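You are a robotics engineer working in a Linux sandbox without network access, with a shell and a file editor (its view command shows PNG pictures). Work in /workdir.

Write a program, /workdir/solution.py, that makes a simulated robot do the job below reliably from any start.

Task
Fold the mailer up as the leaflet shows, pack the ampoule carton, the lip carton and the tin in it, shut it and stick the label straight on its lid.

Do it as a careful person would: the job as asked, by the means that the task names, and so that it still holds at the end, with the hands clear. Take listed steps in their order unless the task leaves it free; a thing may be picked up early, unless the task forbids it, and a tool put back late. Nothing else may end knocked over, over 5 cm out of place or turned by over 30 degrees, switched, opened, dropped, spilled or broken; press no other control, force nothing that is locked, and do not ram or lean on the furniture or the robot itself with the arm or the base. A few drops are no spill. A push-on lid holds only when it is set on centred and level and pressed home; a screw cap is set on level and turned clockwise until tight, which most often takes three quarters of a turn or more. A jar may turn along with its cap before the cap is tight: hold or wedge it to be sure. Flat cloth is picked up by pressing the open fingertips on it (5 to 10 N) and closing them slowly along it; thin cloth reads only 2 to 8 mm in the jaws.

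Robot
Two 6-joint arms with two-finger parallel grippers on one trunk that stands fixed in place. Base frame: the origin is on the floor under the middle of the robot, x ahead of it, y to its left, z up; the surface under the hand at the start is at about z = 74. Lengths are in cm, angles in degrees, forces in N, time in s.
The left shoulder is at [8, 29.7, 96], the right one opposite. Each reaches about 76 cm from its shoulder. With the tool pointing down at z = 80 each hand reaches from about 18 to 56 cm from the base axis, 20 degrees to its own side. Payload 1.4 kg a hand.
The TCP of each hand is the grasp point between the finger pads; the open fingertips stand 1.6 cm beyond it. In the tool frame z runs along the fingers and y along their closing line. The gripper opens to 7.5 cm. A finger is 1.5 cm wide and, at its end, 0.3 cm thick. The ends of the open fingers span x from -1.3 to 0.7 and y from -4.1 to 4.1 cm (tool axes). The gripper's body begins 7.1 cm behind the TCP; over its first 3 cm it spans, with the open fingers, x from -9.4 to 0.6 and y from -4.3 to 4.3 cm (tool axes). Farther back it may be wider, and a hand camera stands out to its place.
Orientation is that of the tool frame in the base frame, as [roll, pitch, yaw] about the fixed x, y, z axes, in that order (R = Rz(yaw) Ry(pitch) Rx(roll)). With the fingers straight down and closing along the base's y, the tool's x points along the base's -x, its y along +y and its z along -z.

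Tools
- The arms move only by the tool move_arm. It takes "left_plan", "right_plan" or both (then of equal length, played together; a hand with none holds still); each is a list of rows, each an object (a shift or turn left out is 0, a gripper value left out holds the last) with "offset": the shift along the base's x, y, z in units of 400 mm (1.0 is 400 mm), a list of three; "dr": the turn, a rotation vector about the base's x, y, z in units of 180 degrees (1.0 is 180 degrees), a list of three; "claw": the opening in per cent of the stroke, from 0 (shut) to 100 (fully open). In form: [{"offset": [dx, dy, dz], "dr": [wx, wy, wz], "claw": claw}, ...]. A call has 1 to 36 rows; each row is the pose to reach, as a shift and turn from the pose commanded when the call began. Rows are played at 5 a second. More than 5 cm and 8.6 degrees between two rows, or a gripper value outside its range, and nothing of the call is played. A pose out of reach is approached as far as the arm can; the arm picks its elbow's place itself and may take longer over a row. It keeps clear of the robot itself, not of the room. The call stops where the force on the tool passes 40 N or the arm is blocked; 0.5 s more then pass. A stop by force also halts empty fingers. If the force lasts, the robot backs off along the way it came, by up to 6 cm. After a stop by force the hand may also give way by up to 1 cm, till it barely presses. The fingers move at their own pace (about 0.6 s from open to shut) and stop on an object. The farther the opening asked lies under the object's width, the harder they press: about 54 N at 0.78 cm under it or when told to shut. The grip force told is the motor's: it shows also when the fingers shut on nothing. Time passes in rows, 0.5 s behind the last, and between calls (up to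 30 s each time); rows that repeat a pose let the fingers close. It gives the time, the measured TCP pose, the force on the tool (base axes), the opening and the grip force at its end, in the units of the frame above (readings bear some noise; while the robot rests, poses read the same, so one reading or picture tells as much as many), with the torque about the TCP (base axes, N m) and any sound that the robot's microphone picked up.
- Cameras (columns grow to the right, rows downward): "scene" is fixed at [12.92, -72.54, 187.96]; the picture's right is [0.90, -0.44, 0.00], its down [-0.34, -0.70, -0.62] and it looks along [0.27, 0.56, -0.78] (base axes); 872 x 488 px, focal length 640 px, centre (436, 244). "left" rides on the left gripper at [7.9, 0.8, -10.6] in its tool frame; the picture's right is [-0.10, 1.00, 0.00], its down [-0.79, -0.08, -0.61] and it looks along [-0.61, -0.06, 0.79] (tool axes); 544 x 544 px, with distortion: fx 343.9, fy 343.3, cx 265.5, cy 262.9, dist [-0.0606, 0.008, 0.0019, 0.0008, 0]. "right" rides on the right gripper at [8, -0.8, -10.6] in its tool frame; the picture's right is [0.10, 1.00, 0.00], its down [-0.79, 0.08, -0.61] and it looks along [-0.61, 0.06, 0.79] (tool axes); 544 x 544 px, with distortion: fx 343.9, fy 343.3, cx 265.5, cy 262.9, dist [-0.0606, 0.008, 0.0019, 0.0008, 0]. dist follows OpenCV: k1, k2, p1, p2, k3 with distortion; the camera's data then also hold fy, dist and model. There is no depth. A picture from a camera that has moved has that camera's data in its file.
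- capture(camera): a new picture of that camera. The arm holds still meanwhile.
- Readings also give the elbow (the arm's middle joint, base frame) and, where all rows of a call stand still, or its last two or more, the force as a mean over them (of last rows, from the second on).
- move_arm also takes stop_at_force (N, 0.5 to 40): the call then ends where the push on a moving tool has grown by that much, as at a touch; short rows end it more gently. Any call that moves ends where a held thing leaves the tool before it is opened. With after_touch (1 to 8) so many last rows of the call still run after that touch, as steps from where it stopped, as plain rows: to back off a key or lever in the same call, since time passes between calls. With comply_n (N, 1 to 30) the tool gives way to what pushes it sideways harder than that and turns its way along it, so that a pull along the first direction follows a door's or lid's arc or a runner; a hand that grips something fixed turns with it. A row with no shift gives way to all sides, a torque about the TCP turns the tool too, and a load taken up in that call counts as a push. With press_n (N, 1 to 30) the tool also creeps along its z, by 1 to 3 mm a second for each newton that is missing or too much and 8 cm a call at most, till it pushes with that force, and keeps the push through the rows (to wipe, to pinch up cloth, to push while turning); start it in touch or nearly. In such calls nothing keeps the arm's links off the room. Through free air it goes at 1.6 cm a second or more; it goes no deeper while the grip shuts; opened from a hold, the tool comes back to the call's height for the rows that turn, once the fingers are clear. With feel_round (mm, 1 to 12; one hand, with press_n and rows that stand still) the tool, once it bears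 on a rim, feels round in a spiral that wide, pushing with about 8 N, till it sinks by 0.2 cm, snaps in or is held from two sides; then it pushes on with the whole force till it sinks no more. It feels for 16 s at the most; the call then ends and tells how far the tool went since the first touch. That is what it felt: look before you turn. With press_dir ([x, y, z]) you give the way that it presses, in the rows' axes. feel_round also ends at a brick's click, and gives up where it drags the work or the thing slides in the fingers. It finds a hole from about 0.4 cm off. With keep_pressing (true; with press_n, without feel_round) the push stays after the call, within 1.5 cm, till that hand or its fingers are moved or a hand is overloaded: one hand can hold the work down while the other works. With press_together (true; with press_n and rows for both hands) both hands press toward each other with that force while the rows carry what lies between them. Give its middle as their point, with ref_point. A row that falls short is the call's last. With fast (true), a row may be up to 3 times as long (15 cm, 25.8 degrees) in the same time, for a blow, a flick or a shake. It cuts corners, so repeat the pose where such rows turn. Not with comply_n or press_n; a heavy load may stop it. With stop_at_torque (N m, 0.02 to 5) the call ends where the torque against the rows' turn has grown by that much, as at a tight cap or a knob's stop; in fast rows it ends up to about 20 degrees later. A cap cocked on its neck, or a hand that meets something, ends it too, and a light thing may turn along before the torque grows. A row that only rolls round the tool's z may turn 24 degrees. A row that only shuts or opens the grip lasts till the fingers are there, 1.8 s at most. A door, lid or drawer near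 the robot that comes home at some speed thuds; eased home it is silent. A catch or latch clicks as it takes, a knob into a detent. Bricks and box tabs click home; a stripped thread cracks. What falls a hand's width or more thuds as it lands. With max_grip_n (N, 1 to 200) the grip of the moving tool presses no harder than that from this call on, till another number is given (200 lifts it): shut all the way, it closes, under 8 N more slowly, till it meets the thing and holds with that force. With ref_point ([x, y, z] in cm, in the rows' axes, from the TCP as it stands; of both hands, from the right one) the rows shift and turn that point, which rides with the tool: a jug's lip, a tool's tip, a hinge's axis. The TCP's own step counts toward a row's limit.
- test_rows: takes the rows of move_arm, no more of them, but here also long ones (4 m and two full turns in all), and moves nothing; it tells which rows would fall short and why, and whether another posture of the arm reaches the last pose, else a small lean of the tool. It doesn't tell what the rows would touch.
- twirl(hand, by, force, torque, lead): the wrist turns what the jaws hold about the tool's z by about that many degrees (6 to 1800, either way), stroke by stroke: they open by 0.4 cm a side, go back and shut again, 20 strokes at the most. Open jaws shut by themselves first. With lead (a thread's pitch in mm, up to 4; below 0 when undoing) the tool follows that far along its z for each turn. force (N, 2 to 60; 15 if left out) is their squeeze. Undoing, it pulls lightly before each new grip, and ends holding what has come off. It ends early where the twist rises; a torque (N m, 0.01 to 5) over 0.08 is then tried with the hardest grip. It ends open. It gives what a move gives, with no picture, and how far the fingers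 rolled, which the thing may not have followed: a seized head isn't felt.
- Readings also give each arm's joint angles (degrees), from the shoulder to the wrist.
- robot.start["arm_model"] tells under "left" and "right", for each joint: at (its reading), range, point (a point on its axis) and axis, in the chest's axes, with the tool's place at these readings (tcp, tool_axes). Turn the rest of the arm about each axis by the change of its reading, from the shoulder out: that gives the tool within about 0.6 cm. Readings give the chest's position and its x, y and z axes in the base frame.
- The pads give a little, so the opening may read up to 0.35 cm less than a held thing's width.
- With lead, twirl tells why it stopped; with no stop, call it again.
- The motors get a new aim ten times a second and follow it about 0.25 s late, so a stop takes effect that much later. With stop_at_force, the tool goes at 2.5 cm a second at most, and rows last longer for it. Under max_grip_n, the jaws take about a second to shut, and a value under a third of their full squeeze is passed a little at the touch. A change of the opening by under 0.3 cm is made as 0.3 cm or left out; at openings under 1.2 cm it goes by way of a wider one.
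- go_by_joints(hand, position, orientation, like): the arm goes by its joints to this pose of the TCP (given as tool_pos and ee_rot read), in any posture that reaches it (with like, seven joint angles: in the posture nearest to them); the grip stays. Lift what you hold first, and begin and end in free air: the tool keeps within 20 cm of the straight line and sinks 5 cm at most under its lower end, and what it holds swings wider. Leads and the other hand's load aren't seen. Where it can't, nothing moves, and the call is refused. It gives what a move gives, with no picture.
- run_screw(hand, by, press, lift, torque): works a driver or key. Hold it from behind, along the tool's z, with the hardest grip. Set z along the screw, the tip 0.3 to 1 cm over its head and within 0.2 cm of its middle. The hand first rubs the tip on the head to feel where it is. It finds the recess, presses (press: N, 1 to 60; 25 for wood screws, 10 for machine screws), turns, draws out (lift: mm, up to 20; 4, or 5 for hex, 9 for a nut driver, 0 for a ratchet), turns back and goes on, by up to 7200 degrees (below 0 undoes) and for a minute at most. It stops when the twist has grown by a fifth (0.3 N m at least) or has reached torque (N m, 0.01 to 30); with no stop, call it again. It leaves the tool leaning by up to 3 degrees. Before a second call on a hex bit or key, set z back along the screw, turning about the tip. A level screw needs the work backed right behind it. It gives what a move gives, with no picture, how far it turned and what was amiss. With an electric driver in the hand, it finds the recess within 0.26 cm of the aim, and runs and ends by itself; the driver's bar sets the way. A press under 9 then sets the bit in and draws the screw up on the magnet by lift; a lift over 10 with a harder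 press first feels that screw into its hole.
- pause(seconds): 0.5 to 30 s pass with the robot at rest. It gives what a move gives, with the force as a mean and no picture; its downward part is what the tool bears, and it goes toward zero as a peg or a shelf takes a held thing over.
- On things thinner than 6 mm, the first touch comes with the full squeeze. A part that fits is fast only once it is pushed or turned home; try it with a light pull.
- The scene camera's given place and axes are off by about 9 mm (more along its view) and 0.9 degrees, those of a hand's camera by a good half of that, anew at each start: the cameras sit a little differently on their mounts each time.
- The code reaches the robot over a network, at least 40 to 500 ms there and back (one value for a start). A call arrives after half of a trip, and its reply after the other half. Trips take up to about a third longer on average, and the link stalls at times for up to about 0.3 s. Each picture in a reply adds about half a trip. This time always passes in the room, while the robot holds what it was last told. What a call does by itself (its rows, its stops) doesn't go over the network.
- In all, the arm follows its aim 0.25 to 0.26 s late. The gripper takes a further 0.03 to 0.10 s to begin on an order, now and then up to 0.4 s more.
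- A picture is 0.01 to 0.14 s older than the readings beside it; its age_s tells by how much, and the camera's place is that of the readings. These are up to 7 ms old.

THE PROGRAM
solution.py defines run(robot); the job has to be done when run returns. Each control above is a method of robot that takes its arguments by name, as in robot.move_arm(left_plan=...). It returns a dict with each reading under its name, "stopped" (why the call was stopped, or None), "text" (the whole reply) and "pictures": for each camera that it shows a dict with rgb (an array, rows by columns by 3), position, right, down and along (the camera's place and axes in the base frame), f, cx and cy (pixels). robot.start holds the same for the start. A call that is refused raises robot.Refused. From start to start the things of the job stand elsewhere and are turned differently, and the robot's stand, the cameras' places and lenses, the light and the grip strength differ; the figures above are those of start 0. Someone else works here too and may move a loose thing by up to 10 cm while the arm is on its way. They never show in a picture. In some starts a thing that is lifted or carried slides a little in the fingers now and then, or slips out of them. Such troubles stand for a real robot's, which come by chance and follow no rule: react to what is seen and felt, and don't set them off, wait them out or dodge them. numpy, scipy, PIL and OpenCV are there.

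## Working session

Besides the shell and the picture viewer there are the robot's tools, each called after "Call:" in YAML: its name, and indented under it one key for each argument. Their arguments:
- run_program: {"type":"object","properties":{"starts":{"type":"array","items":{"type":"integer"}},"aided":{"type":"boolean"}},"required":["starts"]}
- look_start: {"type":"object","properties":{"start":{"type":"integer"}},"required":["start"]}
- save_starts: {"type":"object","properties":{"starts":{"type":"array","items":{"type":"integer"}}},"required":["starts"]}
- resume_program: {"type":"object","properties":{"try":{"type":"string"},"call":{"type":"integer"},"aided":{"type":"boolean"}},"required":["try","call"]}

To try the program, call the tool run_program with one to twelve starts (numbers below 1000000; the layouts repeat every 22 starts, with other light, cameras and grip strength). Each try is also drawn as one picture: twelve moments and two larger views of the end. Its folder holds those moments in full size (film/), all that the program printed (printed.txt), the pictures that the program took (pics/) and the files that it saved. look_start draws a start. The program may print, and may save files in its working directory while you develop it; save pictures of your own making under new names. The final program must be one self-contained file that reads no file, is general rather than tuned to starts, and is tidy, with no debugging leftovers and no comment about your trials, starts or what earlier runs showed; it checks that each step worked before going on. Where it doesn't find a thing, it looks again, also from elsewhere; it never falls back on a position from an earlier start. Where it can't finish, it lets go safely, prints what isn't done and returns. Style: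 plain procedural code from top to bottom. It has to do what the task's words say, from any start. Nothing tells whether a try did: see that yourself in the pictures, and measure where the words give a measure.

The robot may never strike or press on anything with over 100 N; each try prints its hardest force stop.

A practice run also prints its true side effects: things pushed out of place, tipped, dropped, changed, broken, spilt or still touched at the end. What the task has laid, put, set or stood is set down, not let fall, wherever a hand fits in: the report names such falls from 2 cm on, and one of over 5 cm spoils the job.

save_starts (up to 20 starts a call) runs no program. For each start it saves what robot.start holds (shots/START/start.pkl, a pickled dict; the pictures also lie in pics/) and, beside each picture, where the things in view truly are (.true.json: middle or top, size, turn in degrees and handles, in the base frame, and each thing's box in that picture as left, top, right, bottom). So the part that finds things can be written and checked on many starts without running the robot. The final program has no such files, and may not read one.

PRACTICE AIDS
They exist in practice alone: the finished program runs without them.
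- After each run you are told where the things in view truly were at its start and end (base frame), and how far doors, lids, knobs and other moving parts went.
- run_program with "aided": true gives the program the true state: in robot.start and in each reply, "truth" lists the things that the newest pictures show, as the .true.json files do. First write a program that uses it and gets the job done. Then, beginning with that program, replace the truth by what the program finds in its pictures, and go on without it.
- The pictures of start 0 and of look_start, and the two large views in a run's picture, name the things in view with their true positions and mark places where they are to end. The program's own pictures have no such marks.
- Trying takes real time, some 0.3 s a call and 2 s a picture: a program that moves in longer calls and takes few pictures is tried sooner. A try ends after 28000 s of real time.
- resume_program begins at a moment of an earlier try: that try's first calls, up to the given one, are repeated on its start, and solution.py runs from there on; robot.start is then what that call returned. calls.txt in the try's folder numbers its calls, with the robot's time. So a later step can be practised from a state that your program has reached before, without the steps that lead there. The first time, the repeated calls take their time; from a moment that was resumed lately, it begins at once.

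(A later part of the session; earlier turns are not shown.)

```bash
cd /workdir; for s in 0 13 17 21 10 11; do echo "#### $s"; awk '/^== .*fold_lid_flaps/{p=1} /take_label/{p=0} p' runs/073_start$s/log.txt | grep -E '^==|PRINT|TEXT|shut_lid|tf:' | grep -v 'rlW:[0-9]* .*lead_round l' | sed -E 's/(bw|fw|lbe|lfe|liw|low|lwT|rbe|rfe|riw|row|rwT):[-0-9]+ ?//g' | grep -vE 'lead_round.*(rlW|llW)' | cut -c1-150 | head -42; done
```

```text
#### 0
== 334_fold_lid_flaps t=587.0
#345 lead_round r tip 1.0 7.1 23.3 err -0.0 0.9 0.3 F -2 9 2 g1.54 | 36.1,1.5,-89 t0 tf:4
#346 lead_round r tip 1.0 6.9 23.3 err 0.0 1.3 0.5 F -2 8 3 g2.53 | 36.1,1.5,-90 t0 tf:8
#347 lead_round r tip 1.1 6.3 23.1 err 0.1 1.3 0.8 F -0 8 4 g3.61 | 36.2,1.5,-90 t0 l:2 tf:16
#348 lead_round r tip 1.0 6.3 22.7 err 0.0 1.8 1.2 F -0 8 6 g4.55 | 36.2,1.5,-91 t0 l:2 tf:20
#349 lead_round r tip 1.1 4.4 20.1 err 0.1 0.3 -0.5 F -1 3 6 g5.35 | 36.2,1.5,-91 t0 l:3 tf:63
#350 lead_round r tip 1.3 4.0 19.0 err 0.3 0.1 -0.5 F 0 2 5 g5.83 | 36.1,1.5,-91 t0 tf:81
#351 lead_round r tip 1.6 3.6 17.5 err 0.6 -0.1 -0.8 F 0 -0 5 g6.14 | 36.2,1.4,-90 t0 tf:98
#352 lead_round r tip 1.5 3.9 16.5 err 0.5 0.1 -0.5 F 0 -1 5 g6.14 | 36.2,1.4,-90 t0 tf:110
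#353 lead_round r tip 1.4 4.0 16.2 err 0.4 0.0 0.5 F 2 -2 7 g5.65 | 36.2,1.4,-90 t0 tf:113
#354 pinch_fold r tip 0.6 3.7 18.2 err -0.4 -0.1 0.7 F -1 -1 -1 g5.94 | 36.2,1.4,-90 t0 tf:94
#355 fold_lid_flaps r tip 6.3 4.7 25.6 err 0.1 0.2 -0.1 F -0 -1 -2 g4.64 | 36.2,1.4,-90 t0 tf:60
#356 cap r 36.2,1.4,-90 t0 tf:60
   fit r ok sh 0.67 st 0.00 n325 cam 0.0 0.1 M 36.3 2.0 -90 (d 0.1 0.6 -0.4) tf:58/60
#358 cap r 36.2,1.4,-90 t0 tf:60
#359 pinch_fold r tip 12.5 9.9 12.2 err 0.1 0.2 0.0 F 0 -5 1 g2.84 | 36.2,1.4,-90 t0 tf:60
#373 fold_lid_flaps l tip 15.7 5.4 16.3 err 0.2 -0.0 -0.1 F -3 -7 -0 g3.52 | 36.1,1.7,-91 t0 rlW:172 tf:56
#375 cap l 36.1,1.8,-91 t0 rlW:172 tf:56
#376 pinch_fold l tip 12.4 9.6 12.2 err -0.1 -0.1 0.1 F 0 -0 -0 g2.82 | 36.1,1.8,-91 t0 rlW:172 tf:56
#389 fold_lid_flaps l tip 16.3 4.3 14.7 err 0.0 -0.0 -0.3 F -2 -3 -0 g4.69 | 36.2,1.9,-92 t0 llW:93 rlW:172 tf:56
#390 cap l 36.2,1.9,-92 t0 llW:93 rlW:172 tf:56
== 390_shut_lid t=666.3
#392 cap l 36.2,1.9,-92 t0 llW:93 rlW:172 tf:56
#393 shut_lid l tip 2.0 4.5 18.3 err 0.0 -0.3 -0.4 F -1 1 5 g5.46 | 36.2,1.9,-92 t0 llW:93 rlW:172 tf:87
#394 shut_lid r tip 16.1 5.7 15.5 err 0.1 0.2 0.1 F 0 0 -2 g4.69 | 36.5,1.9,-91 t0 llW:93 rlW:104 tf:86
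#396 shut_lid l tip 2.1 -3.6 7.3 err 0.1 0.1 -0.3 F -0 1 18 g4.51 | 36.5,1.9,-91 t0 llW:93 l:92 tf:88
#397 shut_lid l tip 1.9 -4.0 15.5 err -0.1 -0.3 -0.1 F 0 1 -2 g4.53 | 36.5,1.9,-91 t0 llW:93 l:92 tf:88
#398 cap l 36.5,1.9,-91 t0 llW:93 l:92 tf:88
#### 13
== 314_fold_lid_flaps t=629.1
#334 pinch_fold r tip 2.2 6.7 17.5 err 1.2 2.9 -0.0 F 3 6 -5 g6.08 | 35.3,-0.6,-97 t2 llW:6 tf:14
#335 fold_lid_flaps r tip 6.4 4.2 25.6 err 0.3 -0.3 -0.0 F -1 -1 -2 g4.61 | 36.6,-0.1,-91 t0 llW:2 tf:10
#336 cap r 36.6,-0.1,-91 t0 llW:2 tf:10
   fit r ok sh 0.64 st 0.01 n294 cam 0.0 0.0 M 36.8 0.0 -90 (d 0.2 0.1 0.9) tf:8/10
#338 cap r 36.7,-0.1,-91 t0 llW:2 tf:10
#339 pinch_fold r tip 1.2 9.3 22.4 err 0.2 -0.3 -0.2 F 1 1 2 g2.76 | 36.8,0.0,-91 t0 llW:2 tf:10
#349 pinch_fold r tip 1.9 7.5 18.6 err 0.9 3.7 1.1 F 1 8 -3 g6.11 | 35.1,-0.2,-98 t1 llW:7 tf:22
#350 fold_lid_flaps r tip 6.4 4.2 25.7 err 0.3 -0.3 0.1 F -1 0 -3 g4.61 | 36.8,-0.1,-91 t0 llW:2 tf:14
#351 cap r 36.8,-0.1,-91 t0 llW:2 tf:14
   fit r ok sh 0.76 st 0.04 n146 cam 0.0 0.0 M 36.8 0.4 -91 (d -0.0 0.5 0.4) tf:4/14
PRINT Trying again, as the tuck flap did not take its crease.
#352 back_off l tip 6.1 5.6 12.5 err -0.3 0.2 0.2 F 0 4 0 g2.02 | 36.9,0.0,-91 t0 tf:14
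#352 back_off r tip 6.5 3.9 25.6 err 0.1 -0.3 -0.1 F -1 1 -0 g6.41 | 36.9,0.0,-91 t0 tf:14
#353 back_off l tip 14.3 5.4 18.8 err -0.1 -0.2 0.4 F -0 -1 -1 g2.02 | 36.9,0.0,-91 t0 tf:14
#360 cap l 36.9,0.0,-91 t0 tf:14
#361 cap r 36.9,0.0,-91 t0 tf:14
#364 cap l 36.9,0.0,-91 t0 tf:14
#365 cap r 36.9,0.0,-91 t0 tf:14
   fit l ok sh 0.76 st 0.01 n695 cam 0.0 0.1 M 36.7 -0.1 -91 (d -0.2 -0.1 0.2) l:0/-0 tf:15/14 lW:3/1 rW:1/0
   fit r ok sh 0.82 st 0.00 n643 cam 0.1 0.2 M 36.6 0.2 -91 (d -0.3 0.2 0.2) l:-0/-0 tf:13/14 lW:2/1 rW:1/0
   fit r ok sh 0.75 st 0.00 n469 cam 0.0 0.1 M 36.5 0.1 -91 (d -0.4 0.1 0.3) l:1/-0 tf:14/14 lW:1/1 rW:0/0
   fit l ok sh 0.80 st 0.02 n454 cam 0.0 0.1 M 36.5 0.1 -91 (d -0.4 0.1 0.2) l:1/-0 tf:13/14 lW:1/1 rW:1/0
   fit r ok sh 0.71 st 0.01 n261 cam 0.1 0.2 M 36.5 -0.0 -91 (d -0.4 -0.0 0.2) l:-0/-0 tf:13/14 lW:1/1 rW:0/0
   fit l ok sh 0.73 st 0.01 n227 cam 0.1 0.2 M 36.6 0.1 -91 (d -0.3 0.1 0.2) l:2/-0 tf:13/14 lW:1/1 rW:0/0
== 365_fold_lid_flaps t=721.5
#368 cap l 36.9,0.0,-91 t0 tf:14
#369 hold_lid l tip 7.0 5.5 12.0 err -0.2 -0.4 0.1 F 0 -6 1 g4.5 | 36.9,0.0,-91 t0 tf:14
#370 pinch l tip 7.0 5.5 12.0 err -0.2 -0.3 0.0 F 1 -2 2 g0.22 | 36.7,-0.1,-91 t0 tf:14
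#371 hold_lid l tip 7.0 5.5 12.1 err -0.2 -0.2 0.1 F -0 5 -0 g0.22 | 36.7,-0.1,-91 t0 tf:14
#373 cap r 36.7,-0.1,-91 t0 tf:14
#374 pinch_fold r tip 1.1 8.7 22.8 err 0.1 -0.4 -0.0 F -0 0 1 g2.81 | 36.7,-0.1,-91 t0 tf:14
#375 lead_round r tip 1.2 5.8 23.1 err 0.2 0.3 0.3 F -0 6 1 g2.51 | 36.7,-0.1,-91 t0 tf:16
#376 lead_round r tip 1.2 5.5 23.0 err 0.2 0.5 0.7 F -0 6 3 g3.49 | 36.7,0.0,-91 t0 tf:21
#377 lead_round r tip 1.1 5.2 22.7 err 0.1 0.6 0.9 F -0 6 4 g4.27 | 36.7,0.0,-92 t0 tf:28
#378 lead_round r tip 1.1 4.3 21.5 err 0.1 0.1 0.4 F -1 5 5 g4.94 | 36.7,0.0,-92 t0 l:2 tf:46
#379 lead_round r tip 1.2 3.7 20.3 err 0.2 -0.3 0.1 F -0 3 6 g5.52 | 36.7,0.0,-92 t0 l:2 tf:63
#380 lead_round r tip 1.8 2.2 17.7 err 0.8 -1.6 -1.6 F 0 1 5 g5.93 | 36.7,-0.1,-92 t0 tf:93
#381 lead_round r tip 1.5 2.6 17.8 err 0.5 -1.1 -0.6 F -0 3 3 g5.92 | 36.6,-0.1,-92 t0 tf:96
#382 lead_round r tip 1.5 3.0 16.6 err 0.5 -0.7 -0.5 F 0 -3 4 g5.93 | 36.6,-0.1,-91 t0 tf:108
#383 lead_round r tip 1.6 3.6 15.4 err 0.6 -0.3 -0.3 F 0 -3 4 g5.64 | 36.5,-0.1,-91 t0 tf:123
#384 pinch_fold r tip 0.9 3.3 18.2 err -0.1 -0.4 0.7 F 1 0 -1 g5.94 | 36.5,-0.1,-91 t0 tf:95
#### 17
== 320_fold_lid_flaps t=638.1
#330 lead_round r tip 1.0 6.9 23.2 err -0.0 0.6 0.2 F -2 8 2 g1.58 | 39.1,3.4,-88 t0 tf:4
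#331 lead_round r tip 0.9 6.4 23.2 err -0.1 0.8 0.4 F -0 9 1 g2.48 | 39.2,3.4,-89 t0 l:2 tf:9
#332 lead_round r tip 1.0 6.1 23.0 err -0.0 1.1 0.7 F 1 1 2 g3.56 | 39.3,3.4,-89 t0 l:3 tf:14
#333 lead_round r tip 1.0 5.9 22.4 err -0.0 1.4 0.9 F -1 13 5 g4.52 | 39.3,3.4,-90 t0 l:3 tf:20
#334 lead_round r tip 1.0 5.5 21.6 err 0.0 1.3 1.0 F 1 6 7 g5.28 | 39.3,3.4,-90 t0 l:3 tf:34
#335 lead_round r tip 0.9 5.7 20.9 err -0.1 1.8 1.3 F 0 7 12 g5.84 | 39.3,3.4,-90 t0 l:3 tf:40
#336 lead_round r tip 0.8 6.5 20.2 err -0.2 2.7 1.8 F -1 5 14 g6.11 | 39.3,3.4,-90 t0 l:2 tf:41
#337 lead_round r tip 1.5 8.2 18.5 err 0.5 4.4 1.4 F -1 3 12 g6.11 | 39.2,3.4,-90 t0 l:2 tf:36
#338 lead_round r tip 1.9 8.9 17.2 err 0.9 4.9 1.4 F -0 1 12 g5.64 | 39.1,3.3,-89 t0 l:2 tf:43
#339 pinch_fold r tip 1.7 7.5 18.2 err 0.7 3.7 0.7 F 1 8 -3 g6.14 | 37.9,3.3,-92 t0 tf:34
#340 fold_lid_flaps r tip 6.1 4.5 25.4 err -0.1 -0.0 -0.2 F -2 -0 -3 g4.62 | 38.0,3.0,-90 t0 tf:21
#341 cap r 38.0,3.0,-90 t0 tf:21
   fit r ok sh 0.81 st 0.02 n196 cam 0.0 0.0 M 38.1 3.8 -88 (d 0.1 0.8 1.7) tf:17/21
#343 cap r 38.0,3.1,-89 t0 tf:21
#344 pinch_fold r tip 0.9 8.6 22.6 err -0.1 -0.2 -0.4 F 0 5 2 g2.77 | 38.1,3.1,-89 t0 tf:21
#345 lead_round r tip 1.0 5.9 22.6 err 0.0 0.5 -0.0 F -2 9 2 g2.77 | 38.1,3.1,-89 t0 tf:22
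#346 lead_round r tip 1.0 5.9 22.6 err 0.0 0.9 0.4 F -1 7 2 g3.76 | 38.2,3.2,-90 t0 tf:27
#347 lead_round r tip 1.0 5.4 22.2 err 0.0 0.8 0.5 F -1 8 4 g4.46 | 38.3,3.2,-90 t0 tf:38
#348 lead_round r tip 1.0 5.1 21.7 err 0.0 0.8 0.8 F 0 5 3 g5.12 | 38.3,3.2,-90 t0 tf:46
#349 lead_round r tip 1.0 4.7 20.9 err -0.0 0.7 0.7 F 1 3 8 g5.58 | 38.4,3.3,-91 t0 l:2 tf:57
#350 lead_round r tip 1.1 4.4 19.9 err 0.1 0.5 0.6 F 2 2 10 g5.87 | 38.4,3.3,-91 t0 l:2 tf:70
#351 lead_round r tip 1.1 4.1 18.5 err 0.1 0.3 0.1 F 0 2 10 g6.17 | 38.4,3.2,-90 t1 l:2 tf:87
#352 lead_round r tip 0.8 5.1 18.3 err -0.2 1.3 1.3 F 1 -0 12 g6.17 | 38.3,3.2,-90 t1 tf:90
#353 lead_round r tip 0.4 7.4 18.6 err -0.6 3.4 2.8 F -0 -1 15 g5.64 | 38.1,3.1,-89 t0 tf:91
#354 pinch_fold r tip 0.3 3.8 18.6 err -0.7 -0.0 1.1 F 1 -0 0 g5.94 | 38.5,3.2,-89 t0 tf:91
#355 fold_lid_flaps r tip 6.1 4.4 25.4 err -0.0 -0.1 -0.2 F -2 -1 -3 g4.65 | 38.6,3.3,-89 t1 tf:51
#356 cap r 38.6,3.3,-89 t1 tf:51
   fit r ok sh 0.71 st 0.06 n267 cam 0.0 0.0 M 38.5 3.9 -89 (d -0.1 0.6 0.1) tf:49/51
#358 cap r 38.6,3.3,-89 t1 tf:51
#359 pinch_fold r tip 12.5 9.5 11.8 err 0.0 -0.2 -0.3 F 1 0 -0 g2.77 | 38.6,3.3,-89 t1 tf:51
#370 pinch_fold r tip 6.9 4.6 11.8 err 0.2 0.0 -0.3 F 2 -2 1 g2.67 | 38.6,3.2,-89 t1 rlW:138 tf:51
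#371 pinch_fold r tip 7.0 5.6 11.8 err 0.3 -0.0 -0.4 F 1 -5 3 g0.53 | 38.6,3.3,-89 t1 rlW:172 tf:51
#372 fold_lid_flaps l tip 6.7 6.3 12.4 err -0.1 0.3 0.4 F 0 3 -1 g3.5 | 38.8,3.3,-91 t0 rlW:172 tf:51
#373 fold_lid_flaps l tip 15.2 6.1 16.6 err -0.1 0.2 0.2 F -4 -8 -1 g3.5 | 38.8,3.3,-91 t0 rlW:172 tf:51
#375 cap l 38.8,3.4,-91 t0 rlW:172 tf:51
#376 pinch_fold l tip 12.4 9.9 12.3 err -0.1 0.2 0.2 F 4 8 -1 g2.81 | 38.8,3.4,-91 t0 rlW:172 tf:51
#387 pinch_fold l tip 7.0 5.0 12.4 err 0.3 0.4 0.3 F 4 4 -1 g2.67 | 38.8,3.6,-93 t0 llW:144 rlW:172 tf:51
#388 pinch_fold l tip 6.9 5.6 12.4 err 0.2 0.0 0.2 F 1 -5 3 g0.59 | 38.7,3.3,-91 t0 llW:172 rlW:172 tf:39
#389 fold_lid_flaps l tip 16.1 4.6 15.2 err -0.2 0.2 0.2 F -3 -4 0 g4.72 | 38.8,3.3,-92 t0 llW:92 rlW:172 tf:42
#390 cap l 38.8,3.3,-92 t0 llW:92 rlW:172 tf:42
== 390_shut_lid t=746.2
#### 21
== 293_fold_lid_flaps t=594.5
#303 lead_round r tip 1.1 6.8 23.2 err 0.1 0.4 0.2 F -2 11 3 g1.6 | 40.0,3.4,-88 t0 tf:4
#304 lead_round r tip 1.1 6.3 23.1 err 0.1 0.6 0.3 F -1 8 3 g2.48 | 40.1,3.4,-89 t0 tf:11
#305 lead_round r tip 1.1 6.0 23.0 err 0.1 0.9 0.7 F 1 5 2 g3.55 | 40.2,3.4,-90 t0 l:3 tf:15
#306 lead_round r tip 1.2 6.1 22.8 err 0.2 1.5 1.3 F 0 7 6 g4.51 | 40.2,3.5,-90 t0 l:3 tf:17
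#307 lead_round r tip 1.1 6.3 21.8 err 0.1 2.0 1.2 F 1 7 8 g5.25 | 40.3,3.5,-91 t0 l:3 tf:23
#308 lead_round r tip 1.1 6.6 21.0 err 0.1 2.6 1.4 F 0 7 15 g5.8 | 40.3,3.5,-91 t0 l:3 tf:27
#309 lead_round r tip 1.2 7.2 20.1 err 0.2 3.3 1.7 F -1 6 16 g6.03 | 40.3,3.5,-91 t0 l:2 tf:32
#310 lead_round r tip 1.6 8.2 18.9 err 0.6 4.3 1.8 F -1 2 14 g6.03 | 40.3,3.5,-91 t0 l:2 tf:35
#311 lead_round r tip 2.4 10.1 16.7 err 1.4 6.0 1.0 F 1 0 10 g5.56 | 40.1,3.4,-91 t0 l:2 tf:29
#312 pinch_fold r tip 1.9 7.7 18.1 err 0.9 3.9 0.6 F 2 11 -3 g6.05 | 38.6,3.2,-95 t0 llW:3 tf:25
#313 fold_lid_flaps r tip 6.2 4.4 25.3 err 0.1 -0.2 -0.3 F -2 -1 -2 g4.6 | 39.4,2.9,-90 t0 tf:14
#314 cap r 39.4,2.9,-90 t0 tf:14
   fit r ok sh 0.75 st 0.03 n192 cam 0.0 0.0 M 39.4 3.7 -90 (d 0.0 0.8 0.2) tf:13/14
#316 cap r 39.4,3.0,-89 t0 tf:14
#317 pinch_fold r tip 1.0 8.8 22.3 err -0.0 -0.4 -0.5 F 2 -3 0 g2.79 | 39.5,3.0,-89 t0 tf:14
#318 lead_round r tip 1.1 5.9 22.8 err 0.1 0.3 -0.0 F -3 10 2 g2.5 | 39.5,3.0,-89 t0 tf:17
#319 lead_round r tip 1.1 6.0 22.7 err 0.1 0.9 0.3 F 1 4 -0 g3.46 | 39.5,3.1,-90 t0 tf:20
#320 lead_round r tip 1.1 6.1 22.6 err 0.1 1.3 0.8 F 0 3 1 g4.24 | 39.5,3.1,-90 t0 tf:23
#321 lead_round r tip 1.1 6.0 22.1 err 0.1 1.6 1.0 F -0 9 6 g4.89 | 39.7,3.2,-91 t0 tf:27
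#322 lead_round r tip 0.9 6.3 21.4 err -0.1 2.2 1.2 F 1 7 11 g5.44 | 39.7,3.3,-91 t0 l:2 tf:28
#323 lead_round r tip 0.9 6.6 21.0 err -0.1 2.6 1.7 F 1 6 13 g5.88 | 39.7,3.3,-92 t0 l:2 tf:30
#324 lead_round r tip 0.9 7.1 20.3 err -0.1 3.3 1.9 F 0 5 15 g6.11 | 39.7,3.3,-91 t0 tf:34
#325 lead_round r tip 1.4 8.2 18.9 err 0.4 4.3 1.9 F -1 4 14 g6.11 | 39.7,3.2,-91 t0 tf:37
#326 lead_round r tip 2.1 10.0 17.3 err 1.1 5.9 1.5 F -1 4 11 g5.67 | 39.7,3.2,-91 t0 tf:35
#327 pinch_fold r tip 1.6 7.6 18.6 err 0.6 3.8 1.1 F 1 6 -4 g6.09 | 38.8,3.2,-94 t0 llW:3 tf:33
#328 fold_lid_flaps r tip 6.2 4.5 25.3 err 0.0 -0.1 -0.3 F -1 -0 -1 g4.64 | 39.4,2.9,-90 t0 tf:17
#329 cap r 39.4,2.9,-90 t0 tf:17
   fit r ok sh 0.66 st 0.02 n161 cam 0.0 0.0 M 39.5 3.3 -90 (d 0.1 0.4 -0.4) tf:17/17
PRINT Trying again, as the tuck flap did not take its crease.
#330 back_off l tip 6.5 5.8 12.5 err -0.1 0.3 0.1 F -1 5 -1 g2.02 | 39.4,2.9,-90 t0 tf:17
#330 back_off r tip 6.0 4.5 25.2 err -0.1 -0.1 -0.1 F 0 -1 0 g6.45 | 39.4,2.9,-90 t0 tf:17
#331 back_off l tip 11.0 5.8 19.9 err -0.1 0.3 0.2 F -1 0 -2 g2.02 | 39.4,2.9,-90 t0 tf:17
#333 true_up l tip 29.9 -6.5 26.6 err 0.2 0.2 0.6 F -1 3 2 g7.5 | 39.4,2.9,-90 t0 tf:17
#335 cap l 39.4,2.9,-90 t0 tf:17
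#336 cap r 39.4,2.9,-90 t0 tf:17
#339 cap l 39.4,2.9,-90 t0 tf:17
#340 cap r 39.4,2.9,-90 t0 tf:17
#343 cap l 39.4,2.9,-90 t0 tf:17
#344 cap r 39.4,2.9,-90 t0 tf:17
   fit l ok sh 0.68 st 0.00 n701 cam 0.0 0.0 M 39.3 2.9 -90 (d -0.1 0.0 0.2) l:1/-1 tf:16/17 lW:-0/-1 rW:2/0
   fit r ok sh 0.65 st 0.00 n665 cam 0.1 0.1 M 39.3 3.1 -90 (d -0.1 0.2 0.3) l:0/-1 tf:17/17 lW:0/-1 rW:1/0
#### 10
== 363_fold_lid_flaps t=663.7
#379 lead_round r tip 1.4 3.7 18.3 err 0.4 -0.1 -0.1 F 0 1 5 g6.16 | 35.9,1.6,-90 t0 tf:90
#380 lead_round r tip 0.7 5.0 18.2 err -0.3 1.2 1.2 F -0 -1 9 g6.16 | 35.9,1.6,-90 t0 tf:92
#381 lead_round r tip 0.3 6.9 18.5 err -0.7 2.9 2.7 F -1 -4 9 g5.64 | 35.8,1.6,-90 t0 tf:92
#382 pinch_fold r tip 0.3 3.7 18.6 err -0.7 -0.1 1.1 F -0 5 1 g6.08 | 35.8,1.6,-90 t0 tf:89
#383 fold_lid_flaps r tip 6.2 4.5 25.6 err 0.1 0.0 -0.1 F -1 -0 -2 g4.6 | 35.8,1.7,-89 t0 tf:51
#384 cap r 35.8,1.7,-89 t0 tf:51
   fit r ok sh 0.68 st 0.02 n338 cam 0.1 0.1 M 35.8 1.5 -89 (d 0.0 -0.2 0.2) tf:50/51
#386 cap r 35.9,1.7,-89 t0 tf:51
#387 pinch_fold r tip 12.4 9.5 12.1 err -0.1 -0.1 -0.1 F -1 -3 1 g2.8 | 35.9,1.7,-89 t0 tf:51
#401 fold_lid_flaps l tip 15.8 5.6 16.5 err 0.2 -0.1 0.1 F -4 -5 0 g3.52 | 35.7,2.0,-91 t0 rlW:172 tf:51
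#403 cap l 35.8,2.0,-92 t0 rlW:172 tf:51
#404 pinch_fold l tip 12.6 9.4 12.2 err 0.1 -0.2 0.0 F 3 6 -2 g2.8 | 35.8,2.0,-92 t0 rlW:172 tf:51
#415 pinch_fold l tip 7.0 5.0 12.6 err 0.3 0.5 0.5 F 2 5 0 g2.68 | 35.6,2.5,-93 t0 llW:141 rlW:172 tf:51
#416 pinch_fold l tip 7.0 5.5 12.5 err 0.3 -0.0 0.3 F 0 -4 2 g0.56 | 35.5,2.3,-91 t0 llW:172 rlW:172 tf:43
#417 fold_lid_flaps l tip 16.5 4.2 15.0 err 0.2 -0.1 -0.0 F -3 -5 0 g4.68 | 35.6,2.3,-92 t0 llW:93 rlW:172 tf:43
#418 cap l 35.6,2.3,-92 t0 llW:93 rlW:172 tf:43
== 418_shut_lid t=742.5
#420 cap l 35.7,2.3,-92 t0 llW:93 rlW:172 tf:43
#421 shut_lid l tip 2.6 4.3 17.5 err 0.6 -0.6 -1.2 F -1 2 2 g5.28 | 35.7,2.3,-92 t0 llW:93 rlW:172 tf:44
#422 shut_lid r tip 16.7 6.1 15.3 err 0.2 -0.0 -0.1 F -2 0 -3 g4.64 | 35.9,2.5,-91 t0 llW:93 rlW:104 tf:44
   TEXT stopped in row 8 (left hand): the held thing left the tool; the commanded pose is now the measured one [] [0.2, 1.2, -0.3] [0.5, 0.7, 0.0]
#425 shut_lid l tip 4.4 -4.6 4.6 err 2.4 -0.9 -3.0 F -1 3 4 g4.44 | 18.1,0.9,-79 t90 llW:93 l:36 tf:73
#426 shut_lid l tip 2.1 -4.0 15.6 err 0.1 -0.4 0.0 F 1 0 -2 g4.4 | 17.7,0.8,-83 t90 llW:93 l:26 rlW:103 tf:50
#427 cap l 17.7,0.8,-83 t90 llW:93 l:26 rlW:103 tf:50
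   fit l BAD sh 0.05 st 0.73 n830 cam 0.0 0.0 M 33.0 2.6 -96 (d 15.3 1.8 -13.3) l:71/26 tf:90/50
PRINT Trying again, as the mailer is not as expected.
#428 back_off l tip 2.1 -4.2 15.5 err 0.0 -0.2 -0.0 F 1 1 0 g6.24 | 17.7,0.8,-83 t90 llW:93 l:26 rlW:103 tf:50
#428 back_off r tip 16.8 6.2 15.5 err 0.0 -0.0 -0.0 F -1 -0 -0 g6.44 | 17.7,0.8,-83 t90 llW:93 l:26 rlW:103 tf:50
#429 back_off l tip 2.2 -4.3 24.4 err 0.1 -0.3 -0.2 F 3 -4 -3 g6.24 | 17.7,0.8,-83 t90 llW:93 rlW:103 tf:50
#430 back_off r tip 16.8 6.1 24.5 err -0.0 -0.2 0.1 F -1 0 -2 g6.44 | 17.7,0.8,-83 t90 llW:93 l:26 rlW:103 tf:50
#437 cap l 17.7,0.8,-83 t90 llW:93 rlW:103 tf:50
#438 cap r 17.7,0.8,-83 t90 llW:93 rlW:103 tf:50
#441 cap l 17.7,0.8,-83 t90 llW:93 rlW:103 tf:50
#442 cap r 17.7,0.8,-83 t90 llW:93 rlW:103 tf:50
   fit l BAD sh 0.27 st 0.22 n855 cam 0.0 0.0 M 22.9 3.9 190 (d 5.2 3.1 -86.7) l:93/26 tf:90/50
   fit r BAD sh 0.28 st 0.23 n655 cam 0.0 0.1 M 24.9 0.2 4 (d 7.2 -0.6 87.3) l:93/26 tf:90/50
   fit r ok sh 0.41 st 0.15 n400 cam 0.0 0.0 M 31.7 4.6 277 (d 14.0 3.8 -0.0) l:95/26 tf:90/50
   fit l BAD sh 0.29 st 0.29 n315 cam 0.0 0.0 M 31.6 4.5 -83 (d 13.9 3.7 0.1) l:95/26 tf:90/50
   fit l BAD sh 0.08 st 2.40 n277 cam 0.0 0.0 M 31.7 4.6 -83 (d 14.0 3.8 -0.0) l:69/26 tf:90/50
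   fit r BAD sh 0.00 st 1.73 n155 cam 0.0 0.0 M 31.7 4.6 -83 (d 14.0 3.8 -0.0) l:95/26 tf:90/50
#### 11
== 375_fold_lid_flaps t=681.7
#385 lead_round r tip 1.2 7.1 23.3 err 0.2 0.8 0.3 F -1 7 2 g1.61 | 35.7,3.8,-86 t0 tf:5
#386 lead_round r tip 1.2 6.5 23.2 err 0.2 0.9 0.5 F 1 8 3 g2.58 | 35.8,3.8,-87 t0 tf:10
#387 lead_round r tip 1.2 6.2 23.1 err 0.2 1.2 0.8 F -1 8 4 g3.66 | 35.9,3.9,-87 t0 l:2 tf:16
#388 lead_round r tip 1.3 5.6 22.6 err 0.3 1.0 1.0 F -0 9 7 g4.53 | 35.9,3.9,-88 t0 l:2 tf:28
#389 lead_round r tip 1.3 3.9 19.9 err 0.3 -0.3 -0.7 F 1 3 6 g5.29 | 35.9,3.9,-88 t0 l:2 tf:70
#390 lead_round r tip 1.1 3.7 19.4 err 0.1 -0.2 -0.2 F -2 5 6 g5.89 | 35.9,3.8,-88 t0 l:2 tf:78
#391 lead_round r tip 1.0 4.4 18.9 err -0.0 0.6 0.5 F -2 1 8 g6.19 | 35.8,3.8,-87 t0 l:2 tf:83
#392 lead_round r tip 0.4 5.7 18.7 err -0.6 1.8 1.7 F -2 2 10 g6.19 | 35.8,3.8,-87 t0 l:2 tf:88
#393 lead_round r tip 0.2 7.2 18.8 err -0.8 3.2 3.0 F 1 -2 12 g5.68 | 35.8,3.7,-87 t0 tf:88
#394 pinch_fold r tip 0.4 4.0 18.8 err -0.6 0.1 1.4 F -0 0 0 g6.07 | 35.7,3.7,-87 t0 tf:88
#395 fold_lid_flaps r tip 6.3 4.6 25.5 err 0.2 -0.0 -0.1 F -1 0 -2 g4.55 | 35.7,3.7,-86 t0 tf:49
#396 cap r 35.7,3.7,-86 t0 tf:49
   fit r ok sh 0.63 st 0.03 n391 cam 0.0 0.1 M 35.9 4.3 -86 (d 0.2 0.6 -0.5) tf:46/49
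#398 cap r 35.7,3.7,-86 t0 tf:49
#399 pinch_fold r tip 12.3 9.6 12.1 err -0.2 -0.1 -0.0 F 2 9 0 g2.76 | 35.7,3.7,-86 t0 tf:49
#410 pinch_fold r tip 7.0 4.4 11.6 err 0.3 -0.2 -0.6 F 3 3 1 g2.71 | 35.5,3.7,-86 t0 rlW:136 tf:49
#411 pinch_fold r tip 7.0 5.3 11.6 err 0.3 -0.3 -0.6 F 0 -2 -0 g0.51 | 35.4,3.7,-86 t0 rlW:172 tf:49
#412 fold_lid_flaps l tip 7.0 5.6 12.4 err 0.0 -0.1 0.5 F -1 -2 -1 g3.52 | 35.6,3.8,-87 t0 rlW:172 tf:49
#413 fold_lid_flaps l tip 15.4 5.6 16.7 err 0.1 -0.1 0.3 F -4 -6 0 g3.52 | 35.6,3.8,-88 t0 rlW:172 tf:49
#415 cap l 35.6,3.9,-88 t0 rlW:172 tf:49
#416 pinch_fold l tip 12.4 9.9 12.6 err -0.1 0.3 0.5 F 3 6 -1 g2.81 | 35.6,3.9,-88 t0 rlW:172 tf:49
#427 pinch_fold l tip 7.0 5.4 13.0 err 0.3 0.8 0.8 F 3 0 0 g2.69 | 35.8,4.3,-90 t0 llW:147 rlW:172 tf:44
#428 pinch_fold l tip 6.9 6.0 12.9 err 0.2 0.4 0.8 F 4 -5 3 g0.67 | 35.6,3.9,-88 t0 llW:172 rlW:172 tf:22
#429 fold_lid_flaps l tip 16.2 4.5 15.3 err -0.0 0.0 0.3 F -2 -4 -0 g4.67 | 35.8,3.9,-89 t0 llW:91 rlW:172 tf:39
#430 cap l 35.8,3.9,-89 t0 llW:91 rlW:172 tf:39
== 430_shut_lid t=757.6
#432 cap l 35.8,3.9,-89 t0 llW:91 rlW:172 tf:39
#433 shut_lid l tip 2.2 3.7 18.9 err 0.2 -0.9 0.3 F -0 1 8 g5.31 | 35.8,3.9,-89 t0 llW:91 rlW:172 tf:52
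#434 shut_lid r tip 15.8 5.6 14.9 err 0.1 0.0 -0.1 F -3 -5 -0 g4.65 | 35.9,3.9,-89 t0 llW:91 l:-2 rlW:104 tf:54
   TEXT stopped in row 36 (left hand): the arm was blocked (hand on something outside); the commanded pose is now the measured one [] [1.5, -1.1, 0.7]
   TEXT stopped in row 14 (left hand): the force on the tool passed its limit at 40 N (the readings are from after the stop); the commanded pose is no
   TEXT stopped in row 6 (left hand): the force on the tool passed its limit at 40 N (the readings are from after the stop); the commanded pose is now
#437 shut_lid l tip 1.4 3.7 12.9 err -0.6 7.5 5.4 F 0 3 7 g4.76 | 35.6,3.8,-88 t0 llW:91 l:2 rlW:103 tf:63
PRINT Trying again, as a hand was stopped on its way.
#438 back_off l tip 1.2 3.1 12.7 err -0.2 -0.5 -0.2 F 1 1 2 g6.55 | 35.6,3.8,-88 t0 llW:91 l:3 rlW:103 tf:65
#438 back_off r tip 15.8 5.7 14.9 err -0.0 -0.0 0.0 F -1 -0 -0 g6.44 | 35.6,3.8,-88 t0 llW:91 l:3 rlW:103 tf:65
#439 back_off r tip 15.8 5.6 24.0 err -0.1 -0.1 0.0 F 0 2 -2 g6.44 | 35.6,3.8,-88 t0 llW:91 l:3 rlW:103 tf:65
#440 back_off l tip 4.4 0.2 22.0 err -0.3 -1.7 -1.1 F -1 -1 -2 g6.55 | 34.7,4.1,-84 t0 llW:91 l:2 rlW:103 tf:56
#442 true_up l tip 29.8 -2.5 26.1 err 0.2 -0.5 0.1 F 0 -3 -4 g7.45 | 34.7,4.1,-84 t0 llW:91 l:2 rlW:103 tf:56
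#444 cap l 34.7,4.1,-84 t0 llW:91 rlW:103 tf:56
#445 cap r 34.7,4.1,-84 t0 llW:91 rlW:103 tf:56
```

```bash
cd /workdir; for s in 0 13 17 21 3 10 11; do echo "#### $s"; awk '/^== .*fold_lid_flaps/{p=1} /take_label/{p=0} p' runs/073_start$s/log.txt | grep -E 'choose (hold_lid|plan_lid|shut)|hold_lid l' | cut -c1-100 | uniq| head -14; done; cat dev/aid.py
```

```text
#### 0
#339 hold_lid l tip 7.2 6.3 12.1 err 0.0 0.3 0.2 F 2 1 4 g4.51 | 36.1,1.6,-89 t0 bw:89 lbe:90 lfe:90
#341 hold_lid l tip 7.1 6.0 12.1 err -0.1 0.2 0.2 F 1 4 0 g0.22 | 36.1,1.5,-89 t0 bw:90 lbe:90 lfe:9
  choose plan_lid_flap r {'lean': 60, 'along': 5.2} cost 3.5 margin 26 q3 94 strain 2 room 0.6 (0.1s
#### 13
#319 hold_lid l tip 7.0 5.9 12.2 err -0.2 -0.1 0.2 F 1 -1 1 g4.56 | 38.1,0.1,-89 t0 bw:90 lbe:90 lfe
#321 hold_lid l tip 7.0 5.8 12.3 err -0.2 0.0 0.4 F -1 4 -2 g0.22 | 38.1,0.2,-89 t0 bw:90 lbe:90 lfe
#369 hold_lid l tip 7.0 5.5 12.0 err -0.2 -0.4 0.1 F 0 -6 1 g4.5 | 36.9,0.0,-91 t0 bw:90 lbe:90 lfe:
#371 hold_lid l tip 7.0 5.5 12.1 err -0.2 -0.2 0.1 F -0 5 -0 g0.22 | 36.7,-0.1,-91 t0 bw:90 lbe:90 l
#### 17
#324 hold_lid l tip 7.1 6.3 12.3 err -0.1 0.3 0.4 F 1 1 3 g4.65 | 38.8,3.5,-89 t0 bw:89 lbe:90 lfe:9
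#326 hold_lid l tip 7.0 6.0 12.3 err -0.2 0.2 0.4 F 2 5 0 g0.2 | 39.1,3.4,-88 t0 bw:90 lbe:90 lfe:90
#### 21
#297 hold_lid l tip 7.0 6.5 12.7 err -0.2 0.4 0.7 F 2 1 3 g4.64 | 40.0,3.4,-89 t0 bw:89 lbe:90 lfe:9
#299 hold_lid l tip 7.2 6.0 12.4 err -0.0 0.1 0.4 F 1 6 -1 g0.21 | 40.0,3.4,-88 t0 bw:90 lbe:90 lfe:
#348 hold_lid l tip 7.4 6.0 11.9 err 0.2 0.1 -0.1 F 2 0 3 g4.54 | 39.5,2.8,-90 t0 bw:90 lbe:90 lfe:9
#350 hold_lid l tip 7.3 6.1 12.0 err 0.1 0.3 0.0 F 2 4 1 g0.21 | 39.6,2.6,-89 t0 bw:90 lbe:90 lfe:90
#### 3
#318 hold_lid l tip 7.0 6.1 12.2 err -0.2 0.2 0.2 F 2 0 3 g4.59 | 38.4,0.0,-90 t0 bw:90 lbe:90 lfe:9
#320 hold_lid l tip 7.0 5.9 12.2 err -0.2 0.1 0.3 F 0 5 -1 g0.21 | 38.8,-0.1,-89 t0 bw:90 lbe:90 lfe
#### 10
#367 hold_lid l tip 7.3 5.7 12.0 err 0.1 -0.2 0.1 F 3 1 3 g4.52 | 36.2,1.7,-88 t0 bw:89 lbe:90 lfe:9
#369 hold_lid l tip 7.3 5.7 12.1 err 0.1 -0.1 0.1 F 1 4 -1 g0.2 | 36.0,1.7,-88 t0 bw:90 lbe:90 lfe:9
  choose plan_lid_flap r {'lean': 60, 'along': 5.2} cost 3.2 margin 24 q3 85 strain 2 room 0.7 (0.1s
#### 11
#379 hold_lid l tip 7.2 6.2 12.4 err -0.0 0.2 0.4 F 1 0 2 g4.51 | 35.8,3.9,-87 t0 bw:89 lbe:90 lfe:9
#381 hold_lid l tip 7.2 5.9 12.4 err -0.0 0.1 0.5 F 1 4 -2 g0.21 | 35.7,3.8,-86 t0 bw:89 lbe:90 lfe:


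# ================================================================ development aids
import builtins, pickle, json, base64, sys, time
np.set_printoptions(precision=2, suppress=True, linewidth=200)
T = {}; QS = []
DRY = __name__ == '__main__'
def log(*a):
    if DRY: builtins.print(*a)
    else:
        with open('log.txt', 'a') as f: builtins.print(*a, file=f)
def note(r):
    for t in r.get('truth') or []: T[t['name']] = t
def short(n): return ''.join(w[0] if w not in ('wing', 'top') else w[0].upper() for w in n.split())
def angles(r):
    d = {t['name'].replace('mailer ', ''): t for t in r.get('truth') or []}
    m = d.get('mailer')
    return (f"{m['centre'][0]},{m['centre'][1]},{m['yaw']:.0f} t{m.get('tilt')} " if m else '') + ' '.join(short(n) + ':%.0f' % t['now'] for n, t in sorted(d.items()) if 'now' in t and abs(t['now']) > 1.5)
class Spy:
    def __init__(self, robot): self.r = robot; self.start = robot.start; self.n = 0; self.Refused = robot.Refused; self.looks = []
    def move_arm(self, **kw):
        r = self.r.move_arm(**kw); self.n += 1; note(r)
        extra = [l for l in r['text'].split('\n') if l and not l.startswith(('left_', 'right_', 'left joints allow', 'right joints allow', 'time_s', 'chest', 'truth', 'stops so'))]
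        if extra or r['stopped']: log('   TEXT', (r['stopped'] or '')[:170], [e[:150] for e in extra if not e.startswith('stopped')], r['left_ft_force'], r['right_ft_force'])
        return r
    def capture(self, camera):
        r = self.r.capture(camera=camera); self.n += 1; note(r)
        if VERBOSE: log(f'#{self.n + BASE} cap {camera[0]}', angles(r))
        self.looks.append(dict(call=self.n + BASE, camera=camera, truth=dict(T), fresh=[t['name'] for t in r.get('truth') or []], state=state(('room', 'clutter')), reply={k: v for k, v in S.reply.items() if k not in ('pictures', 'truth')}))
        if not DRY: pickle.dump(self.looks, open('looks.pkl', 'wb'))
        return r
    def __getattr__(self, k): return getattr(self.r, k)
def state(skip=()): return pickle.loads(pickle.dumps({k: (v if k not in ('aim', 'sent') else {h: tuple(w) for h, w in v.items()}) for k, v in vars(S).items() if k not in ('robot', 'reply', 'views', 'held', *skip)} | {'held': {h: tuple(w) for h, w in S.held.items()}}))
def checkpoint(name):
    log(f'== {name} t={S.reply["time_s"]}')
    if not DRY: pickle.dump((S.robot.n + BASE, state(), T), open(f'cp_{name}.pkl', 'wb'))
def why(arm, cloud, other):
    c = arm.centres[:arm.real]; d, i = cloud.query(c); d = d - arm.radii; r, b = np.unravel_index(d.argmin(), d.shape)
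    loc = (cloud.data[i[r, b]] - placed(S.mailer, np.zeros(3))) @ about(Z, S.mailer[2])
    out = 'cloud %.1f ball %d row %d/%d at %s' % (d.min(), b, r, arm.real, loc.round(0))
    out += ' table %.1f' % (c[..., 2] - TABLE - arm.radii)[:, :len(ARM_BALLS)].min()
    out += ' beam %.1f' % (np.hypot(np.maximum(arm.centres[:, 5:, 0] - BEAM[0], 0), np.maximum(arm.centres[:, 5:, 2] - BEAM[1], 0)) - arm.radii[5:]).min()
    if other is not None: out += ' arm %.1f' % min((length(arm.centres[:, :, None] - o[None, None]) - arm.radii[:, None] - other.radii).min() for o in other.centres)
    return out
_move, _choose = move, choose
def move(plans, *a, **k):
    ok = _move(plans, *a, **k)
    f = sys._getframe(1); names = []
    while f and len(names) < 2:
        if f.f_code.co_name not in ('stroke', 'grip', 'together'): names.append(f'{f.f_code.co_name}:{f.f_lineno}')
        f = f.f_back
    if VERBOSE and not DRY and (VERBOSE > 1 or not names[0].startswith(('travel', 'let_go')) or not ok):
        B = about(Z, S.mailer[2])
        for h, w in list(plans.items())[:1 if names[0].startswith(('lead_round', 'pinch_fold')) else 2]:
            f1 = lambda v: ' '.join('%.1f' % x for x in v)
            log(f'#{S.robot.n + BASE} {names[0].split(":")[0]} {h[0]} tip {f1(tip_on_mailer(h))} err {f1((as_true(h, reading(h)).p - w[-1].p) @ B * (OUTWARD[h], 1, 1))} F {" ".join("%.0f" % x for x in np.array(S.reply[h + "_ft_force"]) @ B * (OUTWARD[h], 1, 1))} g{S.reply[h + "_finger_gap"]} |', angles(S.reply))
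    return ok
def choose(hand, make, cloud, other, **choices):
    t = time.time(); c = _choose(hand, make, cloud, other, **choices); ways = make(**c); arm = swept(hand, ways)
    cost = trouble(hand, ways, cloud, other)
    if cost > 3 or (DRY and '-v' in sys.argv):
        log('  choose', sys._getframe(1).f_code.co_name, hand[0], {k: (v if np.ndim(v) < 2 else [i for i, x in enumerate(choices[k]) if x is v][0]) for k, v in c.items()},
            'cost %.1f margin %.0f q3 %.0f strain %.0f room %.1f (%.1fs)' % (cost, limit_margin(arm.q), arm.q[:, 2].min(), arm.strain, room_for(arm, cloud, other).min(), time.time() - t), why(arm, cloud, other) if room_for(arm, cloud, other).min() < 1 else '')
    return c
_stroke = stroke
def stroke(hand, ways, *a, **k):
    if sys._getframe(1).f_code.co_name == 'travel':
        arm = swept(hand, [S.aim[hand]._replace(push=np.zeros(3)), *ways]); room = room_for(arm, obstacles(), standing(OTHER[hand])).min()
        if room < 1: log('  TRAVEL', hand, sys._getframe(2).f_code.co_name, 'room %.1f margin %.0f' % (room, limit_margin(arm.q)), why(arm, obstacles(), standing(OTHER[hand])))
    return _stroke(hand, ways, *a, **k)
def pose_of(t): return np.array([t['centre'][0], t['centre'][1], t['yaw']])
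def true_folds(): return {**({'front wall': 0} if DRY else {}), **{n[7:].replace('lid wing', 'wing'): t['now'] for n, t in T.items() if 'now' in t and n.startswith('mailer ')}}
_learn = learn
def learn(fit):
    ok = _learn(fit); tf = true_folds(); st = dict(zip(NAMES[1:], fit.state[9:]))
    line = '   fit %s %s sh %.2f st %.2f n%d cam %.1f %.1f' % (fit.view.hand[0], 'ok' if ok else 'BAD', fit.share, fit.stray, len(fit.view.edges), length(fit.state[:3]), length(fit.state[3:6]))
    line += ' M %.1f %.1f %.0f' % tuple(fit.state[6:9])
    if 'mailer' in T: d = fit.state[6:9] - pose_of(T['mailer']); line += ' (d %.1f %.1f %.1f)' % (d[0], d[1], wrap(d[2]))
    line += ''.join(' %s:%.0f%s' % (short(n), st[n], '/%.0f' % tf[n] if n in tf else '') for n in st if n in fit.guessed or abs(st[n] - tf.get(n, st[n])) > 12)
    if VERBOSE or not ok: log(line)
    return ok
_sighting, _find_label, _in_hand, _plan_taking, _plan_laying, _taking = sighting, find_label, label_in_hand, plan_taking, plan_laying, label_taking_ways
def sighting(views, name):
    r = _sighting(views, name); t = T.get(name)
    log('   sight', name, len(views), r, (pose_of(t), t['centre'][2]) if t else '', 'in %.1f' % inside_by(name, r[0]) if r else ''); return r
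def find_label(views):
    r = _find_label(views); log('   label', r, S.places.get('label'), pose_of(T['label']) if 'label' in T else ''); return r
def label_in_hand(view, hold):
    r = _in_hand(view, hold); log('   in hand', hold, r and np.array(r), T.get('label')); return r
def plan_taking(*a):
    r = _plan_taking(*a); hand = r[0]; ways = taking_ways(hand, *a, *r[1:])
    log('  plan', a[0], r, 'take %.1f' % trouble(hand, ways, obstacles(without=['clutter']), None), 'lay', np.array(_plan_laying(hand, a[0], r[1]))); return r
class Dry:
    Refused = RuntimeError
    def __init__(self, start):
        self.start = pickle.load(open(f'/workdir/shots/{start}/start.pkl', 'rb')); self.time = 0; self.pics = 0
        self.start['truth'] = sum((json.load(open(f'/workdir/shots/{start}/pics/000_{c}.true.json'))['things'] for c in ('scene', 'left', 'right')), [])
        self.s = {k: v for k, v in self.start.items() if k != 'truth'}; self.s['text'] = ''
    def move_arm(self, **kw):
        for h in HANDS:
            for r in kw.get(h + '_plan', [])[-1:]:
                self.s[h + '_tool_pos'] = np.array(self.s[h + '_tool_pos']) + 40 * np.array(r['offset'])
                self.s[h + '_ee_rot'] = Rotation.from_matrix(turned(180 * np.array(r['dr'])) @ Rotation.from_euler('xyz', self.s[h + '_ee_rot'], degrees=True).as_matrix()).as_euler('xyz', degrees=True)
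                self.s[h + '_finger_gap'] = r['claw'] * 0.075; n = len(kw[h + '_plan'])
        self.s['time_s'] = round(self.s['time_s'] + 0.8 + 0.2 * n, 1)
        return dict(self.s)
    def capture(self, camera): return dict(self.s)
def begin(robot):
    global BASE
    _set_up(robot); S.robot = Spy(robot); note(robot.start); S.done = []
    if RESUME:
        BASE, st, t = pickle.loads(base64.b64decode(RESUME)); T.update(t)
        for k, v in st.items(): setattr(S, k, v if k not in ('aim', 'sent') else {h: Way(*w) for h, w in v.items()})
        S.held = {h: Hold(*w) if len(w) == 4 else w for h, w in S.held.items()}; S.views = []
        if not DRY: note(robot.start)
        else:
            for h, w in S.sent.items(): robot.s.update({h + '_tool_pos': w.p - FINGERTIP * w.R[:, 2], h + '_ee_rot': Rotation.from_matrix(w.R).as_euler('xyz', degrees=True)})
_set_up, set_up = set_up, begin
def print(*a):
    log('PRINT', *a)
    if not DRY: builtins.print(*a)
    else:
        if 'straight in its' in a[0]: return
        import traceback; traceback.print_exc(limit=-6) if sys.exc_info()[0] else None; raise SystemExit
def tracked(f):
    def g(*a, **k):
        name = '_'.join([f.__name__] + [x for x in a if isinstance(x, str)]).replace(' ', '_')
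        if DRY and ('-v' in sys.argv or 'slide' in name or 'front_ear_right' in name): log('>', name, S.mailer, a if 'slide' in name else '')
        if not DRY and sys._getframe(1).f_code.co_name.endswith('_next'): checkpoint('%03d_%s' % (S.robot.n + BASE, name))
        if name == STOP: raise Stop
        return f(*a, **k)
    return g
class Stop(Exception): pass
STOP = None
for n in 'fold_front_wall fold_front_ear lift_side_flap fold_back_ear build_left_wall build_right_wall slide_box take_good lay_good fold_lid_flaps shut_lid take_label lay_label press_label lay_straight'.split(): globals()[n] = tracked(globals()[n])
if DRY:
    def look(hand, guesses=None, spread=None):
        S.robot.looks.append(0); S.folds.update({n: a[0 if n in LID_PARTS else -1] for n, a in (guesses or {}).items()}); return SimpleNamespace(colours={'white': 0}) if S.label_laid else 'look'
    def picture(hand): S.robot.looks.append(0)
    def find_mailer(views, unsure=()): return True
    def tip_on_mailer(hand): return (S.aim[hand].p - placed(S.mailer, np.zeros(3))) @ about(Z, S.mailer[2]) * (OUTWARD[hand], 1, 1)
    def true_up(hand): pass
    def pinch(hand, name, force=200): grip(hand, 0, force)
    _seat = seating_way
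    def seating_way(hand, gap, down=0):
        S.clicks += down > 20; return _seat(hand, gap, down)
    def sighting(views, name): return (np.array([*placed(S.mailer, (0, STACK_V, 0))[:2], S.mailer[2]]), 1) if views == ['look'] else (pose_of(T[name]) + (0, 0, 90 * (name[0] == 'a')), TRAY_FLOOR)
    def find_label(views): return True
    def label_in_hand(view, hold): return hold
    def patches(*a): return []
    _grip, _pf = grip, pinch_fold
    def grip(hand, gap, force=200, wait=0):
        _grip(hand, gap, force, wait)
        if force == 22: S.reply[hand + '_finger_gap'] = 5
    def pinch_fold(hand, ways, pressed=0):
        _pf(hand, ways, pressed); S.reply[hand + '_finger_gap'] = 0.5
    def survey():
        look_from(LOOKOUTS); S.views = []
        if hasattr(S, 'room'): return
        S.mailer = pose_of(T['mailer']); S.mailer[2] = wrap(S.mailer[2] + 90) - 90; L = S.places['label'] = pose_of(T['label']); S.places['feeder'] = np.r_[placed(L, (0, 4.3, 0))[:2], L[2]]; S.edge = L[0] - 24
        tray = pose_of(T['goods tray']) if 'goods tray' in T else np.array([T['tin']['centre'][0] + 2.5, T['tin']['centre'][1], T['tin']['yaw']])
        cl = np.zeros(TABLE_CELLS.shape[:2], np.uint8)
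        for pose, size in ((tray, (13.5, 30.5)), (S.places['feeder'], (12.5, 15)), (np.array([S.edge + 70, S.mailer[1], -90]), (36, 38))):
            cl |= (abs((TABLE_CELLS - placed(pose, np.zeros(3))) @ about(Z, pose[2]))[..., :2] < np.array(size) / 2).all(-1)
        S.clutter = TABLE_CELLS[cl > 0]; S.room = cv2.distanceTransform(1 - cl, cv2.DIST_L2, 5) - cv2.distanceTransform(cl, cv2.DIST_L2, 5) - 0.5 + cl
BASE, VERBOSE, RESUME = 0, 1, None
```

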